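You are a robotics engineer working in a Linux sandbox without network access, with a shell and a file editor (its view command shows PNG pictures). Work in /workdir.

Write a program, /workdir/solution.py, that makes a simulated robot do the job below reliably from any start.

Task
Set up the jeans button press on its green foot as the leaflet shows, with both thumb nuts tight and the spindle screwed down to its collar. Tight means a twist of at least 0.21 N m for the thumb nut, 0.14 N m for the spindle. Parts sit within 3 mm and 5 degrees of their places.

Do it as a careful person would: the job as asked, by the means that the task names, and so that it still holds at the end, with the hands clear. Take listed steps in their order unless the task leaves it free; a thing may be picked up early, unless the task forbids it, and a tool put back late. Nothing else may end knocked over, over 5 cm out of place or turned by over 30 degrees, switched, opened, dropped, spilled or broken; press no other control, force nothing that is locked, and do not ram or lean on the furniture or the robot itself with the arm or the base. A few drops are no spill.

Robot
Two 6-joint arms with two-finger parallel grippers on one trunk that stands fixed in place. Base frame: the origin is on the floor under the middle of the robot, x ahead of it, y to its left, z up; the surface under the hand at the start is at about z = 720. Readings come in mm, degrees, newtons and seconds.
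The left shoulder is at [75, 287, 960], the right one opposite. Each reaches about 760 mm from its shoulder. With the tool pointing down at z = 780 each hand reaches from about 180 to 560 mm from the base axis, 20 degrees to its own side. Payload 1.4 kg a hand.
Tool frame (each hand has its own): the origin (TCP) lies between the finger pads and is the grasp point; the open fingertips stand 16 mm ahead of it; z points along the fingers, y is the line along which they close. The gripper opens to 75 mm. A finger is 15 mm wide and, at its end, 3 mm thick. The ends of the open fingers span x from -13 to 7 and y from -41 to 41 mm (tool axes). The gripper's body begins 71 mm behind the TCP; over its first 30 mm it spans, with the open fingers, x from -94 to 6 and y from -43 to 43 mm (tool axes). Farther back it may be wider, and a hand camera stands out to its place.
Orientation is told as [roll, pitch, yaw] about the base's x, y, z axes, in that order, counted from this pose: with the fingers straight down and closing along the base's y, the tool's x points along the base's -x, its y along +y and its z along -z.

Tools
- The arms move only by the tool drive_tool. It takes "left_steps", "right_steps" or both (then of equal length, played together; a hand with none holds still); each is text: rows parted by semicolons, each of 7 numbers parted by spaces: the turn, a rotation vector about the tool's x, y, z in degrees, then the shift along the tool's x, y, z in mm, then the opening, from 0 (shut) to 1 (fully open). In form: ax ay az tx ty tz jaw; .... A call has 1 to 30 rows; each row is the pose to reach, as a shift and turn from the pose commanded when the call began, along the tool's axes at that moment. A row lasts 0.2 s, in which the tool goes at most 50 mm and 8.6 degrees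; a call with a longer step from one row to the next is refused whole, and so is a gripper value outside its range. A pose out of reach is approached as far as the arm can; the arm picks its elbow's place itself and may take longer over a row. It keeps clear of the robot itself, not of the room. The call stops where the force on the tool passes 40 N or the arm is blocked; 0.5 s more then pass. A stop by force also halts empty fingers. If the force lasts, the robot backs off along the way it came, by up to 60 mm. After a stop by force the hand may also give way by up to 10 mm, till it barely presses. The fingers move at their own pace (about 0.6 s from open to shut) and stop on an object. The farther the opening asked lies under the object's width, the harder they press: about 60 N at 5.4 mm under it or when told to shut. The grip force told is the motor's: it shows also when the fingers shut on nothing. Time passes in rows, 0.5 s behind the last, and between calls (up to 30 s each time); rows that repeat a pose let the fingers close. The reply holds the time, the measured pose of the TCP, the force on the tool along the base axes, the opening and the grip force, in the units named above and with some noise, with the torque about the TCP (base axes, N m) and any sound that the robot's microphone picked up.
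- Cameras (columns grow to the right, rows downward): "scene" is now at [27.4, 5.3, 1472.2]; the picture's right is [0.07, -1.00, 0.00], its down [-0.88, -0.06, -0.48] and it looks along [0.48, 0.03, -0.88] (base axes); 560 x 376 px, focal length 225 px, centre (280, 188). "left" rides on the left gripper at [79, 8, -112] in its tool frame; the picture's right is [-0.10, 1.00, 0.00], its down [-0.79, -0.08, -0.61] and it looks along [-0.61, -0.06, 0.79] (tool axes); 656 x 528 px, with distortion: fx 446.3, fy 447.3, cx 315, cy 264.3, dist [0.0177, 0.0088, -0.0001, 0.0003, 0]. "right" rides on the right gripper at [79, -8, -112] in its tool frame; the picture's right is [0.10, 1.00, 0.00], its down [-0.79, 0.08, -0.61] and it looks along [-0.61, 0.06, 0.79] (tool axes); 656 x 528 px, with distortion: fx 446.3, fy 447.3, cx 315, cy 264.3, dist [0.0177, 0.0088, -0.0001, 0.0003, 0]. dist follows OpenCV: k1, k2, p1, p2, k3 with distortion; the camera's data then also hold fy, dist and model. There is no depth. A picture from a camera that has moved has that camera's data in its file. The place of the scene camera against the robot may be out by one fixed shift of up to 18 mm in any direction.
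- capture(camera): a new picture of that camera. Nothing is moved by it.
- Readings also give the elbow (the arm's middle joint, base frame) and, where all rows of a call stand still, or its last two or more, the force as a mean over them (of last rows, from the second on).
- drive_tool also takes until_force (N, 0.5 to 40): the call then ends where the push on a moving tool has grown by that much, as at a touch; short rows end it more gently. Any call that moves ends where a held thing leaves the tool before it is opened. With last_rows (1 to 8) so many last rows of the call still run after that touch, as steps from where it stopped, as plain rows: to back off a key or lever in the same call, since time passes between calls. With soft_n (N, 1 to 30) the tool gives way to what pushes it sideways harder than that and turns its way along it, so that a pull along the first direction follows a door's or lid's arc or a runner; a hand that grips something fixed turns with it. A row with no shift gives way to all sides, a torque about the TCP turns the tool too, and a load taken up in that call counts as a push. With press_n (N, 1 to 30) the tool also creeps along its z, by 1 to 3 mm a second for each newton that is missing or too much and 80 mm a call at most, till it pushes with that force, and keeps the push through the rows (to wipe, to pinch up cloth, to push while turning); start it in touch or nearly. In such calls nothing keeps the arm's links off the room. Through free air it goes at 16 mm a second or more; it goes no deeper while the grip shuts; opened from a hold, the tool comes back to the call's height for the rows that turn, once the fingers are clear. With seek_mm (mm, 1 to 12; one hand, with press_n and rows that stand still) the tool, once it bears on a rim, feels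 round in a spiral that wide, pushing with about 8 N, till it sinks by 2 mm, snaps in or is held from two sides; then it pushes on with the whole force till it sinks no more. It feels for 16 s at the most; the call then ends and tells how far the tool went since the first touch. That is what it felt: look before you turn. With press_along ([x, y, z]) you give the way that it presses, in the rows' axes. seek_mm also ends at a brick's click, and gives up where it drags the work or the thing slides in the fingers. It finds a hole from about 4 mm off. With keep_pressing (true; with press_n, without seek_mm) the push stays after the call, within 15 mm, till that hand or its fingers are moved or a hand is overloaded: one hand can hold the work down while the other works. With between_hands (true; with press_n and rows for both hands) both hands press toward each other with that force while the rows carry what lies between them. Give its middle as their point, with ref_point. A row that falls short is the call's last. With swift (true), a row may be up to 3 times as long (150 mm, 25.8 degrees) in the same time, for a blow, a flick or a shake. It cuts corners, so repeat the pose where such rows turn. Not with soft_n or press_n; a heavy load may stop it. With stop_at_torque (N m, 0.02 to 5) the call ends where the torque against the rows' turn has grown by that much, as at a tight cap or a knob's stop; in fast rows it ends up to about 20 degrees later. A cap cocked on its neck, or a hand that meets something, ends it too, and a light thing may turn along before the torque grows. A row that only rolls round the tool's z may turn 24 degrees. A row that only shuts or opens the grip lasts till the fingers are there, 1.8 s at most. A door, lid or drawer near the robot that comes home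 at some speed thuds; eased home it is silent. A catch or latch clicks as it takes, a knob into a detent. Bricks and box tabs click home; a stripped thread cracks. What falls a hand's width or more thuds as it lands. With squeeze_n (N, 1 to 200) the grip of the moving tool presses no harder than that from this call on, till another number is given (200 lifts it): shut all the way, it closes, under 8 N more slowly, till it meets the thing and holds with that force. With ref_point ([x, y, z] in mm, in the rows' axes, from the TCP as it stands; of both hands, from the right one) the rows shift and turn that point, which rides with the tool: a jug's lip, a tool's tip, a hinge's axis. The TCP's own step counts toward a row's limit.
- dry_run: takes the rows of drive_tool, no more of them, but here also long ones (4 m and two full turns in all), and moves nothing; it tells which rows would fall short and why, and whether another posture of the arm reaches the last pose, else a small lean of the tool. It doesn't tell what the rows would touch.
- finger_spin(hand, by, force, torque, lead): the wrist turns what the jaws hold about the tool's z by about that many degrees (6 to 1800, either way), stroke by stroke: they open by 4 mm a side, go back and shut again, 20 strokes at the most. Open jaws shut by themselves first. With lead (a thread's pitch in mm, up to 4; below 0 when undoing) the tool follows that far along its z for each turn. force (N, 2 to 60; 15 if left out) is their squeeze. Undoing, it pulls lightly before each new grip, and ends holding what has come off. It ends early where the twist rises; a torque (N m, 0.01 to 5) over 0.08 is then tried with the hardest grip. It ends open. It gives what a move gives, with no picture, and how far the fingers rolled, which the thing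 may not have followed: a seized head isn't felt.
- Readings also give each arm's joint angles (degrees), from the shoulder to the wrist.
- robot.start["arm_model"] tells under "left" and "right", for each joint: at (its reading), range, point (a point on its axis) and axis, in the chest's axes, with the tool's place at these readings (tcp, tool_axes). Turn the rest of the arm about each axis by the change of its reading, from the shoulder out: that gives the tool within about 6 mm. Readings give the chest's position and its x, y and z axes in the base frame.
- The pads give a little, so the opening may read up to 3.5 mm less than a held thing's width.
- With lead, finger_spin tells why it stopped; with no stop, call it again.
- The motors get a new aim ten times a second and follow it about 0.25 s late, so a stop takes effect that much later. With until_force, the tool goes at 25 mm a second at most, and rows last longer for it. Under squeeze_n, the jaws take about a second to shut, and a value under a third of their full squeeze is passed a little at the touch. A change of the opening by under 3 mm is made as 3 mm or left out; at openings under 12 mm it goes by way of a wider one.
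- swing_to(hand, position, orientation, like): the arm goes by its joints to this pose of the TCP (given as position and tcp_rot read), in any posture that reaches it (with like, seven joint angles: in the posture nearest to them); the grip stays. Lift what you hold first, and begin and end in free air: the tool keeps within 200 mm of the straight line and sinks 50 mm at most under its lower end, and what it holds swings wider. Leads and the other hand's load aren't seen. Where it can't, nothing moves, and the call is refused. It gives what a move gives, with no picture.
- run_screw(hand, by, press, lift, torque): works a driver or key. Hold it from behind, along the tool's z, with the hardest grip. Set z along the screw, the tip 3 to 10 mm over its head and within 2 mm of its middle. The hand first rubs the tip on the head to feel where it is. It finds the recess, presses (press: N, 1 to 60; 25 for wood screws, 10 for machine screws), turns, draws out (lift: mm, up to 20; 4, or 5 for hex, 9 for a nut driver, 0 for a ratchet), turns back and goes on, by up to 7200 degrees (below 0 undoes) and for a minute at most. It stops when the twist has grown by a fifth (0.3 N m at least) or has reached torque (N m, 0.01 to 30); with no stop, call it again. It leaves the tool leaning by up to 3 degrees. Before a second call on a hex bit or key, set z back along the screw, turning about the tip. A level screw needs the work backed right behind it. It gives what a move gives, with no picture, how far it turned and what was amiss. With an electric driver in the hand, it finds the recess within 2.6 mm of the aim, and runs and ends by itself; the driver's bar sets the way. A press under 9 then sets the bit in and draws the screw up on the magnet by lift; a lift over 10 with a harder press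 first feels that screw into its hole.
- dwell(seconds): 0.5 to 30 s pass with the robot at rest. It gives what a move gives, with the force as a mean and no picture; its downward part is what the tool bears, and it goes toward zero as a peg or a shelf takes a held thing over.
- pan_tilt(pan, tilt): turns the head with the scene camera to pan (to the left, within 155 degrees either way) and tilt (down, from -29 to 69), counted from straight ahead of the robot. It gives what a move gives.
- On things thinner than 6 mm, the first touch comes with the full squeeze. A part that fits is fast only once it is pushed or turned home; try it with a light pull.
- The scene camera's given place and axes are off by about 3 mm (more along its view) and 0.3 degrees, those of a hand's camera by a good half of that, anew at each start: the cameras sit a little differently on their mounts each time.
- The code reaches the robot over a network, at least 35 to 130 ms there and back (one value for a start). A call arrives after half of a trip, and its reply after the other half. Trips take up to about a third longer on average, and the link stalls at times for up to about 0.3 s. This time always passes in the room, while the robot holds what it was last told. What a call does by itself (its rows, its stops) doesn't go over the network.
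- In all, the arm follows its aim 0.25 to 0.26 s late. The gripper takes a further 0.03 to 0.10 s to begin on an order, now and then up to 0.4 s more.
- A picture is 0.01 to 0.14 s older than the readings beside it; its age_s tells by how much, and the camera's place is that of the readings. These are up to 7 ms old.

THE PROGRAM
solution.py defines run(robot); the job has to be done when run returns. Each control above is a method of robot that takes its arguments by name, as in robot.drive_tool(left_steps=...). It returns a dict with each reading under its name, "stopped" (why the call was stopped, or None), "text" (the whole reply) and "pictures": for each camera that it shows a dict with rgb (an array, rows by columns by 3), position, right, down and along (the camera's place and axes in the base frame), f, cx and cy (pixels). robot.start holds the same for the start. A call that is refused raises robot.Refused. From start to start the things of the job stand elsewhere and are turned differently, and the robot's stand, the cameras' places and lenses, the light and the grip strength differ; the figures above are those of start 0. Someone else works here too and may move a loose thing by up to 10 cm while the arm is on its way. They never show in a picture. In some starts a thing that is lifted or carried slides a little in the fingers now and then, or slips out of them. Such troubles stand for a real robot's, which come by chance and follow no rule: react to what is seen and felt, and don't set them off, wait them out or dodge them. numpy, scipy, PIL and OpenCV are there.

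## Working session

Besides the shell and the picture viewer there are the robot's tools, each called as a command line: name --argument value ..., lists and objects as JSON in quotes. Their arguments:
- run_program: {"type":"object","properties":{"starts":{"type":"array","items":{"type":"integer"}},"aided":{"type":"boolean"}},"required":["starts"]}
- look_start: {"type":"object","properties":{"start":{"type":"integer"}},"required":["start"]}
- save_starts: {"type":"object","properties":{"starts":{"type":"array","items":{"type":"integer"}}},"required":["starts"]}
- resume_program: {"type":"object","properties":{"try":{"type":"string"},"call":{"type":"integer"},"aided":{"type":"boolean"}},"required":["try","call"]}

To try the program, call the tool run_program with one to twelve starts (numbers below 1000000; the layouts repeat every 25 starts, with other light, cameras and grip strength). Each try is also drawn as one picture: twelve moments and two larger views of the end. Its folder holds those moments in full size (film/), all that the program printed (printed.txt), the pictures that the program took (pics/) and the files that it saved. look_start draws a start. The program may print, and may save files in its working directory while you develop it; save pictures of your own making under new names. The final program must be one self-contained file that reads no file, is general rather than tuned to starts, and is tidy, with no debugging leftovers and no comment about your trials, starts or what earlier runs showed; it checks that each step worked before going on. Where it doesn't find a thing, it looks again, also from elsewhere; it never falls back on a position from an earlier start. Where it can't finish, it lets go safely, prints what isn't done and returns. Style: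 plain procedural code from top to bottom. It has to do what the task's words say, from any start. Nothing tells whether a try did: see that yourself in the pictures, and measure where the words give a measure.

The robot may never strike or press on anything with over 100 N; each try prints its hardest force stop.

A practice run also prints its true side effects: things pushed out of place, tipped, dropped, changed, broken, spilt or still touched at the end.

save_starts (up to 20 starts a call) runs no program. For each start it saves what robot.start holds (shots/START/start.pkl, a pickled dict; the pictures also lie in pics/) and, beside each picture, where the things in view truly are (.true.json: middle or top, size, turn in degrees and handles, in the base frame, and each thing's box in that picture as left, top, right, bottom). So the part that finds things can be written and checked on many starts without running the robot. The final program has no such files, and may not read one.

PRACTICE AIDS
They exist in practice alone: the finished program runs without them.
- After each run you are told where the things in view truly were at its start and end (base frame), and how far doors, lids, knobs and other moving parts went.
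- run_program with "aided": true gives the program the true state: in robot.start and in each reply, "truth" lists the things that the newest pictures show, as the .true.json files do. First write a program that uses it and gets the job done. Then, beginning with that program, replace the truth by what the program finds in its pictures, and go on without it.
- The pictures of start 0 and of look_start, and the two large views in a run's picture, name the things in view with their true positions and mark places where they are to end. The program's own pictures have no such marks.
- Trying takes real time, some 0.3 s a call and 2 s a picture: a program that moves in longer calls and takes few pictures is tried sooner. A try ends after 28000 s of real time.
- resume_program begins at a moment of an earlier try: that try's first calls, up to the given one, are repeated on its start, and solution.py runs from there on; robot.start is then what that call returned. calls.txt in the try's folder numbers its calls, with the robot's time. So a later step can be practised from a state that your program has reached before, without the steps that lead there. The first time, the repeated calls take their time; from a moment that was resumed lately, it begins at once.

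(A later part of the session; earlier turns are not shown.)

View /workdir/v/a.png

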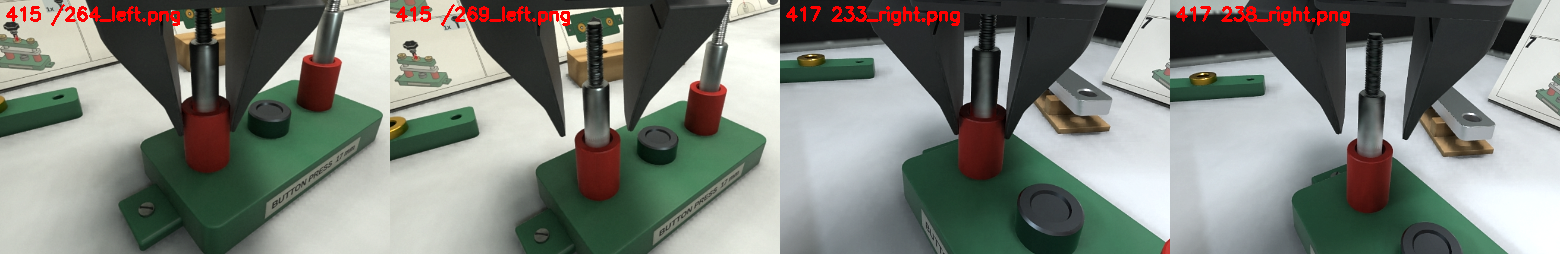

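run_program --starts '[400,401,402,403,404,405,406,407,408,409,410,411]' --aided false

```text
start 400: the program ran to its end; ended at 1155 s after 717 calls; force stops 0; side effects: none; picture: runs/067_start400/film.png
truly, at the start (base frame, mm): cup die middle [437.0, -98.0, 756.0], turned -97.0 degrees; punch plate middle [431.0, 342.0, 743.0], turned -79.0 degrees; bridge middle [257.0, 10.0, 733.0], turned 108.0 degrees; spring sleeve middle [541.0, 149.0, 738.0], turned 28.0 degrees; spring sleeve middle [396.0, 216.0, 738.0], turned -64.0 degrees; thumb nut middle [375.0, -266.0, 728.0], turned -21.0 degrees; thumb nut middle [299.0, -253.0, 728.0], turned 111.0 degrees; spindle middle [426.0, -183.0, 765.0], turned -97.0 degrees; die block middle [431.0, -143.0, 738.0], turned -97.0 degrees; plate rest middle [431.0, 342.0, 731.0], turned -79.0 degrees; scrap tray middle [417.0, -425.0, 737.0], turned -90.0 degrees
truly, at the end (base frame, mm): cup die middle [417.0, 50.0, 742.0], turned -130.0 degrees; punch plate middle [417.0, 50.0, 779.0], turned 90.0 degrees; bridge middle [417.0, 50.0, 825.0], turned 90.0 degrees; spring sleeve middle [417.0, -2.0, 760.0], turned 8.0 degrees; spring sleeve middle [417.0, 102.0, 760.0], turned -83.0 degrees; thumb nut middle [417.0, -2.0, 838.0], turned 53.0 degrees; thumb nut middle [417.0, 102.0, 838.0], turned -143.0 degrees; spindle middle [417.0, 50.0, 835.0], turned -80.0 degrees; plate rest middle [431.0, 342.0, 731.0], turned -79.0 degrees; scrap tray middle [417.0, -425.0, 737.0], turned -90.0 degrees; clamp nut middle [407.0, -650.0, 869.0], turned -90.0 degrees; grader lid middle [407.0, -650.0, 844.0], turned -90.0 degrees; red sieve middle [407.0, -650.0, 822.0], turned -90.0 degrees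; die block middle [430.0, -143.0, 738.0], turned -97.0 degrees; cracked sieve middle [407.0, -650.0, 801.0], turned -90.0 degrees
The press is set up.

start 401: the program ran to its end; ended at 1196 s after 750 calls; force stops 0; side effects: none; picture: runs/067_start401/film.png
truly, at the start (base frame, mm): cup die middle [566.0, -102.0, 756.0], turned -106.0 degrees; punch plate middle [549.0, 328.0, 743.0], turned -84.0 degrees; bridge middle [343.0, 193.0, 733.0], turned 101.0 degrees; spring sleeve middle [374.0, 60.0, 738.0], turned -5.0 degrees; thumb nut middle [379.0, -48.0, 728.0], turned -180.0 degrees; thumb nut middle [561.0, 152.0, 728.0], turned 73.0 degrees; die block middle [554.0, -146.0, 738.0], turned -106.0 degrees
truly, at the end (base frame, mm): cup die middle [467.0, 100.0, 742.0], turned -72.0 degrees; punch plate middle [468.0, 100.0, 779.0], turned -90.0 degrees; bridge middle [467.0, 99.0, 825.0], turned 90.0 degrees; spring sleeve middle [468.0, 152.0, 760.0], turned 123.0 degrees; thumb nut middle [467.0, 48.0, 838.0], turned -127.0 degrees; thumb nut middle [467.0, 152.0, 838.0], turned 164.0 degrees; spindle middle [467.0, 99.0, 835.0], turned -80.0 degrees; clamp nut middle [457.0, -600.0, 869.0], turned -90.0 degrees; grader lid middle [457.0, -600.0, 844.0], turned -90.0 degrees; scrap tray middle [467.0, -375.0, 737.0], turned -90.0 degrees; red sieve middle [457.0, -600.0, 822.0], turned -90.0 degrees; cracked sieve middle [457.0, -600.0, 801.0], turned -90.0 degrees; plate rest middle [548.0, 328.0, 731.0], turned -84.0 degrees; blue sieve middle [457.0, -600.0, 780.0], turned -90.0 degrees
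The press is set up.

start 402: the program ran to its end; ended at 1289 s after 764 calls; force stops 0; side effects: none; picture: runs/067_start402/film.png
truly, at the start (base frame, mm): cup die middle [496.0, -81.0, 756.0], turned -109.0 degrees; punch plate middle [455.0, 237.0, 743.0], turned -74.0 degrees; bridge middle [558.0, 76.0, 733.0], turned -12.0 degrees; spring sleeve middle [263.0, 108.0, 738.0], turned 20.0 degrees; spring sleeve middle [462.0, 346.0, 738.0], turned -69.0 degrees; thumb nut middle [353.0, -103.0, 728.0], turned 59.0 degrees; thumb nut middle [340.0, -181.0, 728.0], turned 149.0 degrees; spindle middle [468.0, -161.0, 765.0], turned -109.0 degrees; die block middle [481.0, -123.0, 738.0], turned -109.0 degrees; plate rest middle [455.0, 237.0, 731.0], turned -74.0 degrees; scrap tray middle [417.0, -425.0, 737.0], turned -90.0 degrees
truly, at the end (base frame, mm): cup die middle [417.0, 50.0, 742.0], turned -140.0 degrees; punch plate middle [417.0, 50.0, 779.0], turned -90.0 degrees; bridge middle [418.0, 50.0, 825.0], turned -90.0 degrees; spring sleeve middle [417.0, 103.0, 760.0], turned 0.0 degrees; spring sleeve middle [417.0, -2.0, 760.0], turned -120.0 degrees; thumb nut middle [417.0, 102.0, 838.0], turned 124.0 degrees; thumb nut middle [417.0, -2.0, 838.0], turned 167.0 degrees; spindle middle [418.0, 50.0, 835.0], turned -80.0 degrees; scrap tray middle [417.0, -425.0, 737.0], turned -90.0 degrees; clamp nut middle [407.0, -650.0, 869.0], turned -90.0 degrees; plate rest middle [455.0, 237.0, 731.0], turned -74.0 degrees; grader lid middle [407.0, -650.0, 844.0], turned -90.0 degrees; red sieve middle [407.0, -650.0, 822.0], turned -90.0 degrees; cracked sieve middle [407.0, -650.0, 801.0], turned -90.0 degrees
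The press is set up.

start 403: the program ran to its end; ended at 1310 s after 797 calls; force stops 0; side effects: none; picture: runs/067_start403/film.png
truly, at the start (base frame, mm): cup die middle [541.0, -169.0, 756.0], turned -78.0 degrees; punch plate middle [575.0, 249.0, 743.0], turned -82.0 degrees; bridge middle [446.0, 279.0, 733.0], turned -40.0 degrees; spring sleeve middle [683.0, 282.0, 738.0], turned 0.0 degrees; spring sleeve middle [432.0, 173.0, 738.0], turned -99.0 degrees; thumb nut middle [626.0, 65.0, 728.0], turned 127.0 degrees; thumb nut middle [450.0, 87.0, 728.0], turned -9.0 degrees; spindle middle [559.0, -253.0, 765.0], turned -78.0 degrees; plate rest middle [575.0, 249.0, 731.0], turned -82.0 degrees; die block middle [550.0, -213.0, 738.0], turned -78.0 degrees
truly, at the end (base frame, mm): cup die middle [517.0, 50.0, 742.0], turned -90.0 degrees; punch plate middle [517.0, 50.0, 779.0], turned -90.0 degrees; bridge middle [517.0, 49.0, 825.0], turned -90.0 degrees; spring sleeve middle [517.0, 101.0, 760.0], turned -22.0 degrees; spring sleeve middle [517.0, -2.0, 760.0], turned -104.0 degrees; thumb nut middle [517.0, 102.0, 838.0], turned 161.0 degrees; thumb nut middle [517.0, -2.0, 838.0], turned 65.0 degrees; spindle middle [517.0, 49.0, 835.0], turned -16.0 degrees; scrap tray middle [517.0, -425.0, 737.0], turned -90.0 degrees; die block middle [550.0, -213.0, 738.0], turned -78.0 degrees; grader lid middle [507.0, -650.0, 844.0], turned -90.0 degrees
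The press is set up.

start 404: the program ran to its end; ended at 1241 s after 776 calls; force stops 0; side effects: none; picture: runs/067_start404/film.png
truly, at the start (base frame, mm): cup die middle [447.0, -45.0, 756.0], turned -81.0 degrees; punch plate middle [529.0, 301.0, 743.0], turned -112.0 degrees; bridge middle [345.0, 65.0, 733.0], turned 79.0 degrees; spring sleeve middle [603.0, 116.0, 738.0], turned 54.0 degrees; spring sleeve middle [416.0, 252.0, 738.0], turned 68.0 degrees; thumb nut middle [614.0, -49.0, 728.0], turned 97.0 degrees; thumb nut middle [347.0, -177.0, 728.0], turned 14.0 degrees; spindle middle [460.0, -129.0, 765.0], turned -81.0 degrees; die block middle [454.0, -89.0, 738.0], turned -81.0 degrees; scrap tray middle [467.0, -325.0, 737.0], turned -90.0 degrees; plate rest middle [529.0, 301.0, 731.0], turned -112.0 degrees
truly, at the end (base frame, mm): cup die middle [467.0, 150.0, 742.0], turned -40.0 degrees; punch plate middle [467.0, 151.0, 779.0], turned 90.0 degrees; bridge middle [468.0, 151.0, 825.0], turned 90.0 degrees; spring sleeve middle [467.0, 202.0, 760.0], turned 59.0 degrees; thumb nut middle [467.0, 202.0, 838.0], turned -180.0 degrees; thumb nut middle [467.0, 98.0, 838.0], turned 44.0 degrees; spindle middle [468.0, 151.0, 835.0], turned -80.0 degrees; clamp nut middle [457.0, -550.0, 869.0], turned -90.0 degrees; grader lid middle [457.0, -550.0, 844.0], turned -90.0 degrees; red sieve middle [457.0, -550.0, 822.0], turned -90.0 degrees; cracked sieve middle [457.0, -550.0, 801.0], turned -90.0 degrees; scrap tray middle [467.0, -325.0, 737.0], turned -90.0 degrees; blue sieve middle [457.0, -550.0, 780.0], turned -90.0 degrees; plate rest middle [528.0, 301.0, 731.0], turned -112.0 degrees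; green sieve middle [457.0, -550.0, 759.0], turned -90.0 degrees; grader base middle [457.0, -550.0, 795.0], turned -90.0 degrees
The nut: it is not where it was seen.
The press is set up.

start 405: the program ran to its end; ended at 1308 s after 788 calls; force stops 0; side effects: none; picture: runs/067_start405/film.png
truly, at the start (base frame, mm): cup die middle [541.0, -212.0, 756.0], turned -140.0 degrees; punch plate middle [659.0, 85.0, 743.0], turned -136.0 degrees; bridge middle [624.0, -86.0, 733.0], turned 100.0 degrees; spring sleeve middle [281.0, -52.0, 738.0], turned -177.0 degrees; spring sleeve middle [521.0, 145.0, 738.0], turned 57.0 degrees; thumb nut middle [440.0, 38.0, 728.0], turned 11.0 degrees; thumb nut middle [346.0, 5.0, 728.0], turned 6.0 degrees; spindle middle [476.0, -266.0, 765.0], turned -140.0 degrees; die block middle [507.0, -240.0, 738.0], turned -140.0 degrees; scrap tray middle [136.0, -383.0, 737.0], turned -135.0 degrees; plate rest middle [659.0, 85.0, 731.0], turned -136.0 degrees
truly, at the end (base frame, mm): cup die middle [472.0, -47.0, 742.0], turned 165.0 degrees; punch plate middle [472.0, -48.0, 779.0], turned -135.0 degrees; bridge middle [471.0, -47.0, 825.0], turned -136.0 degrees; spring sleeve middle [508.0, -10.0, 760.0], turned -152.0 degrees; spring sleeve middle [435.0, -84.0, 760.0], turned 31.0 degrees; thumb nut middle [435.0, -84.0, 838.0], turned 32.0 degrees; thumb nut middle [508.0, -11.0, 838.0], turned 24.0 degrees; spindle middle [471.0, -47.0, 835.0], turned -85.0 degrees; scrap tray middle [136.0, -383.0, 737.0], turned -135.0 degrees; die block middle [505.0, -241.0, 738.0], turned -140.0 degrees
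The press is set up.

start 406: the program ran to its end; ended at 1296 s after 791 calls; force stops 0; side effects: none; picture: runs/067_start406/film.png
truly, at the start (base frame, mm): cup die middle [519.0, -196.0, 756.0], turned -78.0 degrees; punch plate middle [690.0, 261.0, 743.0], turned -89.0 degrees; bridge middle [463.0, 402.0, 733.0], turned -80.0 degrees; spring sleeve middle [423.0, 282.0, 738.0], turned -63.0 degrees; spring sleeve middle [410.0, 22.0, 738.0], turned 10.0 degrees; thumb nut middle [412.0, 149.0, 728.0], turned -139.0 degrees; thumb nut middle [649.0, 21.0, 728.0], turned -150.0 degrees; spindle middle [536.0, -279.0, 765.0], turned -78.0 degrees; die block middle [528.0, -240.0, 738.0], turned -78.0 degrees; plate rest middle [690.0, 261.0, 731.0], turned -89.0 degrees
truly, at the end (base frame, mm): cup die middle [517.0, 50.0, 742.0], turned -31.0 degrees; punch plate middle [518.0, 50.0, 779.0], turned -90.0 degrees; bridge middle [517.0, 50.0, 825.0], turned 91.0 degrees; spring sleeve middle [517.0, -2.0, 760.0], turned -94.0 degrees; thumb nut middle [517.0, -2.0, 838.0], turned -104.0 degrees; thumb nut middle [517.0, 102.0, 838.0], turned -72.0 degrees; spindle middle [517.0, 50.0, 835.0], turned -20.0 degrees; clamp nut middle [507.0, -650.0, 869.0], turned -90.0 degrees; scrap tray middle [517.0, -425.0, 737.0], turned -90.0 degrees; die block middle [527.0, -240.0, 738.0], turned -79.0 degrees; grader lid middle [507.0, -650.0, 844.0], turned -90.0 degrees
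The sleeve: it is not where it was seen.
The press is set up.

start 407: the program ran to its end; ended at 1239 s after 762 calls; force stops 0; side effects: none; picture: runs/067_start407/film.png
truly, at the start (base frame, mm): cup die middle [542.0, -54.0, 756.0], turned -111.0 degrees; punch plate middle [448.0, 249.0, 743.0], turned -70.0 degrees; bridge middle [296.0, 318.0, 733.0], turned 114.0 degrees; spring sleeve middle [491.0, 357.0, 738.0], turned -73.0 degrees; spring sleeve middle [527.0, 167.0, 738.0], turned -37.0 degrees; thumb nut middle [412.0, -292.0, 728.0], turned -154.0 degrees; thumb nut middle [517.0, 57.0, 728.0], turned -39.0 degrees; spindle middle [511.0, -133.0, 765.0], turned -111.0 degrees; plate rest middle [448.0, 249.0, 731.0], turned -70.0 degrees; die block middle [525.0, -96.0, 738.0], turned -111.0 degrees
truly, at the end (base frame, mm): cup die middle [417.0, 50.0, 742.0], turned -70.0 degrees; punch plate middle [417.0, 50.0, 779.0], turned -90.0 degrees; bridge middle [417.0, 51.0, 825.0], turned 90.0 degrees; spring sleeve middle [417.0, -2.0, 760.0], turned -123.0 degrees; spring sleeve middle [417.0, 102.0, 760.0], turned -48.0 degrees; thumb nut middle [417.0, -2.0, 838.0], turned -106.0 degrees; thumb nut middle [417.0, 102.0, 838.0], turned 35.0 degrees; spindle middle [417.0, 51.0, 835.0], turned -79.0 degrees; scrap tray middle [417.0, -425.0, 737.0], turned -90.0 degrees; clamp nut middle [407.0, -650.0, 869.0], turned -90.0 degrees; plate rest middle [448.0, 249.0, 731.0], turned -70.0 degrees; grader lid middle [407.0, -650.0, 844.0], turned -90.0 degrees; red sieve middle [407.0, -650.0, 822.0], turned -90.0 degrees; cracked sieve middle [407.0, -650.0, 801.0], turned -90.0 degrees
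The press is set up.

start 408: the program ran to its end; ended at 1262 s after 768 calls; force stops 0; side effects: none; picture: runs/067_start408/film.png
truly, at the start (base frame, mm): cup die middle [403.0, -144.0, 756.0], turned -119.0 degrees; punch plate middle [489.0, 301.0, 743.0], turned -120.0 degrees; bridge middle [512.0, 112.0, 733.0], turned -107.0 degrees; spring sleeve middle [352.0, 328.0, 738.0], turned -127.0 degrees; spring sleeve middle [571.0, 9.0, 738.0], turned 59.0 degrees; thumb nut middle [316.0, 112.0, 728.0], turned 86.0 degrees; thumb nut middle [552.0, -96.0, 728.0], turned -178.0 degrees; spindle middle [363.0, -219.0, 765.0], turned -119.0 degrees; die block middle [382.0, -184.0, 738.0], turned -119.0 degrees; plate rest middle [489.0, 301.0, 731.0], turned -120.0 degrees; scrap tray middle [417.0, -425.0, 737.0], turned -90.0 degrees
truly, at the end (base frame, mm): cup die middle [417.0, 50.0, 742.0], turned -140.0 degrees; punch plate middle [417.0, 50.0, 779.0], turned 90.0 degrees; bridge middle [417.0, 49.0, 825.0], turned -90.0 degrees; spring sleeve middle [417.0, -2.0, 760.0], turned 144.0 degrees; spring sleeve middle [417.0, 102.0, 760.0], turned 84.0 degrees; thumb nut middle [417.0, -2.0, 838.0], turned 90.0 degrees; thumb nut middle [417.0, 102.0, 838.0], turned -140.0 degrees; spindle middle [417.0, 49.0, 835.0], turned -79.0 degrees; clamp nut middle [407.0, -650.0, 869.0], turned -90.0 degrees; scrap tray middle [417.0, -425.0, 737.0], turned -90.0 degrees; plate rest middle [489.0, 301.0, 731.0], turned -120.0 degrees; die block middle [381.0, -184.0, 738.0], turned -118.0 degrees; grader lid middle [407.0, -650.0, 844.0], turned -90.0 degrees; red sieve middle [407.0, -650.0, 822.0], turned -90.0 degrees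; cracked sieve middle [407.0, -650.0, 801.0], turned -90.0 degrees
The press is set up.

start 409: the program ran to its end; ended at 1354 s after 847 calls; force stops 0; side effects: none; picture: runs/067_start409/film.png
truly, at the start (base frame, mm): cup die middle [452.0, -185.0, 756.0], turned -64.0 degrees; punch plate middle [545.0, 285.0, 743.0], turned -78.0 degrees; bridge middle [428.0, 284.0, 733.0], turned 101.0 degrees; spring sleeve middle [387.0, 176.0, 738.0], turned 168.0 degrees; spring sleeve middle [430.0, 87.0, 738.0], turned -33.0 degrees; thumb nut middle [660.0, 60.0, 728.0], turned 2.0 degrees; thumb nut middle [402.0, -104.0, 728.0], turned -100.0 degrees; spindle middle [489.0, -261.0, 765.0], turned -64.0 degrees; die block middle [472.0, -225.0, 738.0], turned -64.0 degrees; plate rest middle [545.0, 285.0, 731.0], turned -78.0 degrees
truly, at the end (base frame, mm): cup die middle [518.0, 50.0, 742.0], turned -11.0 degrees; punch plate middle [517.0, 49.0, 779.0], turned -90.0 degrees; bridge middle [517.0, 49.0, 825.0], turned 90.0 degrees; spring sleeve middle [517.0, 102.0, 760.0], turned 166.0 degrees; spring sleeve middle [517.0, -2.0, 760.0], turned -36.0 degrees; thumb nut middle [517.0, 102.0, 838.0], turned 50.0 degrees; thumb nut middle [517.0, -2.0, 838.0], turned -55.0 degrees; spindle middle [517.0, 49.0, 835.0], turned -18.0 degrees; die block middle [469.0, -223.0, 738.0], turned -63.0 degrees; scrap tray middle [517.0, -425.0, 737.0], turned -90.0 degrees; plate rest middle [544.0, 284.0, 731.0], turned -78.0 degrees
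The nut: it is not where it was seen.
The press is set up.

start 410: the program ran to its end; ended at 1308 s after 784 calls; force stops 0; side effects: none; picture: runs/067_start410/film.png
truly, at the start (base frame, mm): cup die middle [477.0, -129.0, 756.0], turned -62.0 degrees; punch plate middle [663.0, 233.0, 743.0], turned -73.0 degrees; bridge middle [406.0, 205.0, 733.0], turned 104.0 degrees; spring sleeve middle [440.0, 6.0, 738.0], turned -71.0 degrees; spring sleeve middle [522.0, 267.0, 738.0], turned -87.0 degrees; thumb nut middle [613.0, -82.0, 728.0], turned -149.0 degrees; thumb nut middle [560.0, -292.0, 728.0], turned 20.0 degrees; spindle middle [517.0, -204.0, 765.0], turned -62.0 degrees; die block middle [498.0, -169.0, 738.0], turned -62.0 degrees
truly, at the end (base frame, mm): cup die middle [517.0, 50.0, 742.0], turned -21.0 degrees; punch plate middle [517.0, 50.0, 779.0], turned -90.0 degrees; bridge middle [517.0, 50.0, 825.0], turned 90.0 degrees; spring sleeve middle [517.0, -2.0, 760.0], turned -79.0 degrees; spring sleeve middle [517.0, 102.0, 760.0], turned -105.0 degrees; thumb nut middle [517.0, 102.0, 838.0], turned 112.0 degrees; thumb nut middle [517.0, -2.0, 838.0], turned 87.0 degrees; spindle middle [517.0, 50.0, 835.0], turned -20.0 degrees; clamp nut middle [507.0, -650.0, 869.0], turned -90.0 degrees; scrap tray middle [517.0, -425.0, 737.0], turned -90.0 degrees
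The press is set up.

start 411: the program ran to its end; ended at 1410 s after 828 calls; force stops 0; side effects: none; picture: runs/067_start411/film.png
truly, at the start (base frame, mm): cup die middle [617.0, -48.0, 756.0], turned -102.0 degrees; punch plate middle [508.0, 297.0, 743.0], turned -82.0 degrees; bridge middle [499.0, 466.0, 733.0], turned 142.0 degrees; spring sleeve middle [383.0, 277.0, 738.0], turned 153.0 degrees; spring sleeve middle [406.0, 341.0, 738.0], turned 178.0 degrees; thumb nut middle [427.0, -7.0, 728.0], turned -168.0 degrees; thumb nut middle [391.0, -126.0, 728.0], turned 149.0 degrees; spindle middle [600.0, -131.0, 765.0], turned -102.0 degrees; plate rest middle [508.0, 297.0, 731.0], turned -82.0 degrees; die block middle [608.0, -92.0, 738.0], turned -102.0 degrees
truly, at the end (base frame, mm): cup die middle [517.0, 100.0, 742.0], turned -72.0 degrees; punch plate middle [516.0, 100.0, 779.0], turned -90.0 degrees; bridge middle [516.0, 100.0, 825.0], turned 90.0 degrees; spring sleeve middle [517.0, 152.0, 760.0], turned 129.0 degrees; spring sleeve middle [517.0, 48.0, 760.0], turned 137.0 degrees; thumb nut middle [517.0, 48.0, 838.0], turned -125.0 degrees; thumb nut middle [517.0, 152.0, 838.0], turned -154.0 degrees; spindle middle [516.0, 100.0, 835.0], turned -80.0 degrees; clamp nut middle [507.0, -600.0, 869.0], turned -90.0 degrees; grader lid middle [507.0, -600.0, 844.0], turned -90.0 degrees; scrap tray middle [517.0, -375.0, 737.0], turned -90.0 degrees; plate rest middle [508.0, 297.0, 731.0], turned -82.0 degrees; red sieve middle [507.0, -600.0, 822.0], turned -90.0 degrees; cracked sieve middle [507.0, -600.0, 801.0], turned -90.0 degrees
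The press is set up.
```

```bash
cd /workdir; cmp solution.py final_066.py && cmp solution.py runs/067_start411/solution.py && cmp solution.py runs/066_start412/solution.py && echo "solution.py is the tested file"; python3 lint.py; grep -nE "open\(|pickle|import os|import sys|imwrite|truth|#D" solution.py; echo "--- screwing code against the version of the undo test:"; diff src_051/k_screw.py src/k_screw.py | cut -c1-170; echo "--- all comments:"; grep -n "#" solution.py | cut -c1-150; python3 endsheet.py 067
```

```text
solution.py is the tested file
unused top ['run']
long [] blank3 False
['adrift', 'astray', 'bias', 'clouds', 'command', 'distance', 'dropped', 'errors', 'fitted', 'foot', 'foot views', 'gap', 'head', 'head shift', 'last', 'load', 'loose', 'lost', 'mount', 'nearer', 'plan', 'reply', 'robot', 'strain', 'taken', 'tried']
--- screwing code against the version of the undo test:
35c35,36
<         steer(plan, line(tool(hand), flat(z=8) @ tool(hand), 2), [0, 0, 2])
---
>         before = tool(hand)
>         steer(plan, line(before, flat(z=8) @ before, 2), [0, 0, 2])
38c39,40
<         if 3 < rise_of(plan) < rim + 2.5 and apart(tool(hand) @ plan['held'], plan['foot'] @ plan['seat']) < 8.5:
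---
>         stays = tool(hand)[2, 3] < before[2, 3] + 7 and 3 < rise_of(plan) < rim + 2.5
>         if stays and apart(tool(hand) @ plan['held'], plan['foot'] @ plan['seat']) < 8.5:
--- all comments:
25:# ---------------------------------------------------------------- poses
81:# ---------------------------------------------------------------- the arms
90:HAND_BALLS = np.array([(-21, 0, -10, 53), (-41, 0, -73, 78), (89, 0, -122, 21)], float)   # middle and radius
160:# ---------------------------------------------------------------- shapes of the parts
221:# The parts that wait in a holder, and their places in it.
225:# Top and side colours, in a picture where the table is 170.
271:# ---------------------------------------------------------------- pictures
580:# ---------------------------------------------------------------- finding things with the head camera
598:# What a patch may be: name, colour, least and most area, turn after which it looks the same.
664:# ---------------------------------------------------------------- where the hands truly are
666:# The unknown errors: for each arm six joint offsets and the camera's seat, then the foot's x, y, yaw and z.
670:GIVE = np.array([0, 0.04, 0, 0.55, 0.2, 0.1])   # degrees for each N m, not shown in the readings
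753:# ---------------------------------------------------------------- moving
756:FRICTION = np.array([0.17, 0.8, 0.55, 0.45, 0.5, 0.42])   # degrees by which a moving joint trails its command
757:STIFFNESS = np.array([1.4, 1.4, 1.4, 0.2, 0.2, 0.2])       # N m for each degree
941:# ---------------------------------------------------------------- choosing a grip
943:# below: how far the part hangs under its origin. pin: how much of that goes into a hole.
944:# period: the turn after which it looks the same (0: any). rims: the heights over its seat at which it has to
945:# find a hole or a post. leans: those at which it may come to rest after a fall. pitch: of its thread.
946:# tight: the twist that it needs, in N m. squeeze, turning: the grip for carrying and for turning it, in N.
947:# step: the turn between readings of the twist.
970:# These serve for a part that lies too far or too cramped for the usual grip.
974:# With these a long part is taken that lies on its back or its side.
978:THREAD = 8.0   # the height over their seats at which the nuts and the spindle meet their threads
984:# Points on the housing of the fifth joint's motor, from the wrist's middle.
1298:# ---------------------------------------------------------------- what stands where
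1531:# ---------------------------------------------------------------- taking a part
1565:    if name == 'die' and apart(expected, foot_place()) < 8:   # in its hole, where it was seen from two sides
1723:# ---------------------------------------------------------------- putting a part on the press
1725:# Sliding a leaning part over its rim until it drops in. Each stage: the lean, the shift along the slide,
1726:# the height over the rim, the push along the slide, the push down, and the wiggle about the vertical.
1729:DRIFT = 3.0   # how far the hand may stray sideways as it rises from a part
1730:# The poses against its seat in which the die can jam in the mouth of its hole.
1990:# ---------------------------------------------------------------- screwing
1993:TWIST_MARGIN = 0.1   # N m, for the joints' friction in the reading
2120:# ---------------------------------------------------------------- the job
2125:PATIENCE = 1200.0   # seconds for one part
```

View /workdir/v/a.png

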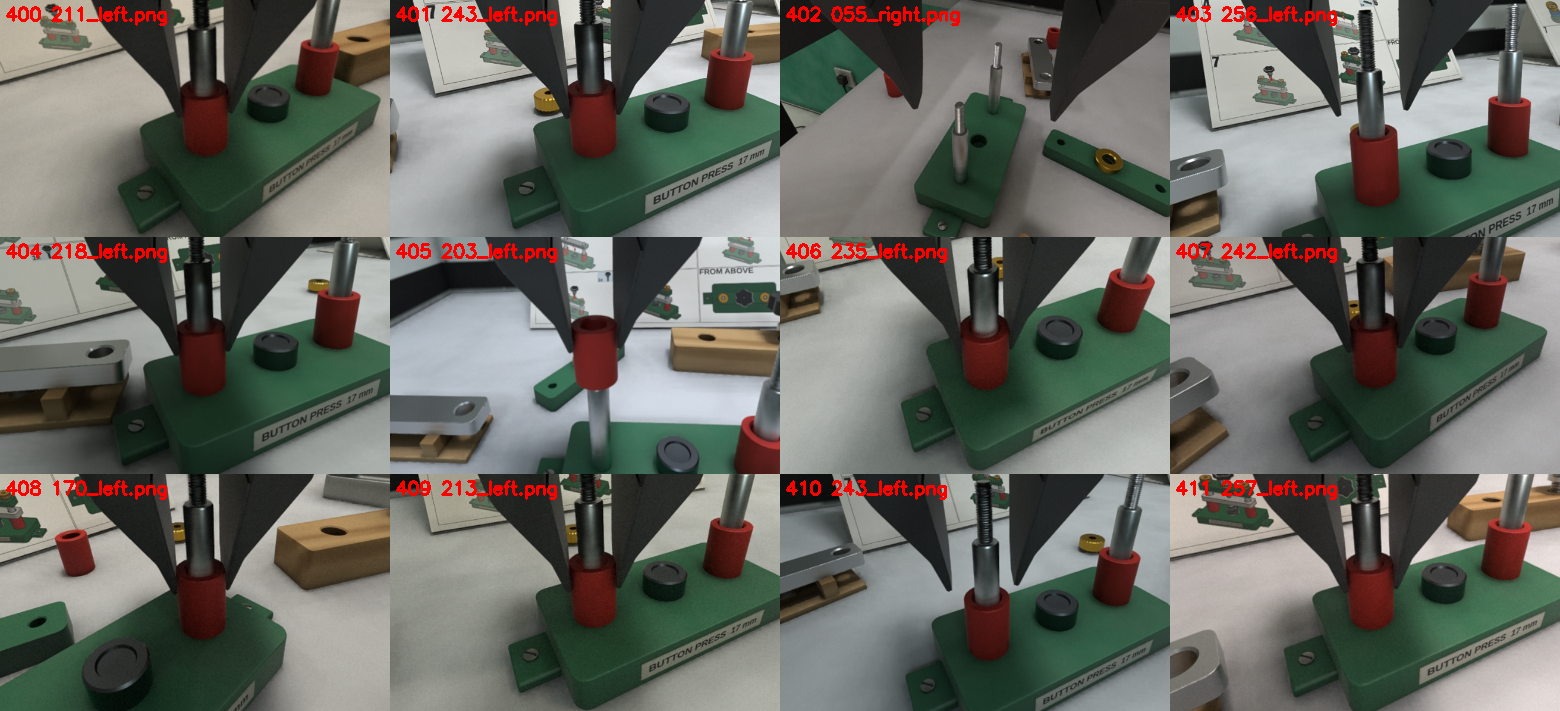

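```bash
cd /workdir; for r in 051 052 056 057 066 067; do echo "run $r: $(ls -d runs/${r}_start* 2>/dev/null | wc -l) tries, set up: $(cat runs/${r}_start*/printed.txt 2>/dev/null | grep -c 'The press is set up')"; done; echo "--- troubles of the final version"; grep -H "^The [a-z]*:" runs/066_start*/printed.txt runs/067_start*/printed.txt | sed 's/runs\/0.._start//; s/\/printed.txt//' | cut -c1-130; echo "--- early runs"; ls runs | sed 's/_.*//' | uniq -c | head -12 | tr '\n' ';'; echo; for d in $(ls -d runs/00[0-3]_* 2>/dev/null | head -5); do echo "$d: $(wc -l < $d/solution.py 2>/dev/null) lines, $(wc -l < $d/calls.txt 2>/dev/null) calls, truth used: $(grep -c truth $d/solution.py 2>/dev/null)"; done
```

```text
run 051: 12 tries, set up: 12
run 052: 12 tries, set up: 12
run 056: 12 tries, set up: 12
run 057: 12 tries, set up: 11
run 066: 12 tries, set up: 12
run 067: 12 tries, set up: 12
--- troubles of the final version
415:The bridge: the left hand was stopped: stopped in row 22 (left hand): the held thing left the tool; the commanded pose is now 
417:The bridge: it is not where it was seen.
418:The plate: the left hand was stopped: a pose is out of reach.
419:The sleeve: it is not where it was seen.
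419:The spindle: it is not in the fingers.
420:The nut: the left hand was stopped: stopped in row 3 (left hand): the held thing left the tool; the commanded pose is now the 
420:The nut: the right hand was stopped: stopped in row 5 (right hand): the held thing left the tool; the commanded pose is now th
420:The nut: the left hand was stopped: stopped in row 4 (left hand): the held thing left the tool; the commanded pose is now the 
421:The nut: the left hand was stopped: stopped in row 8 (left hand): the held thing left the tool; the commanded pose is now the 
421:The nut: it is not where it was seen.
423:The spindle: the right hand was stopped: stopped in row 9 (right hand): the held thing left the tool; the commanded pose is no
404:The nut: it is not where it was seen.
406:The sleeve: it is not where it was seen.
409:The nut: it is not where it was seen.
--- early runs
      1 002;      1 004;      1 005;     12 006;      4 007;      1 008;      1 009;      1 010;      1 011;      1 012;      1 013;      1 014;
runs/002_start1:  lines,  calls, truth used: 
bash: runs/002_start1/calls.txt: No such file or directory
```

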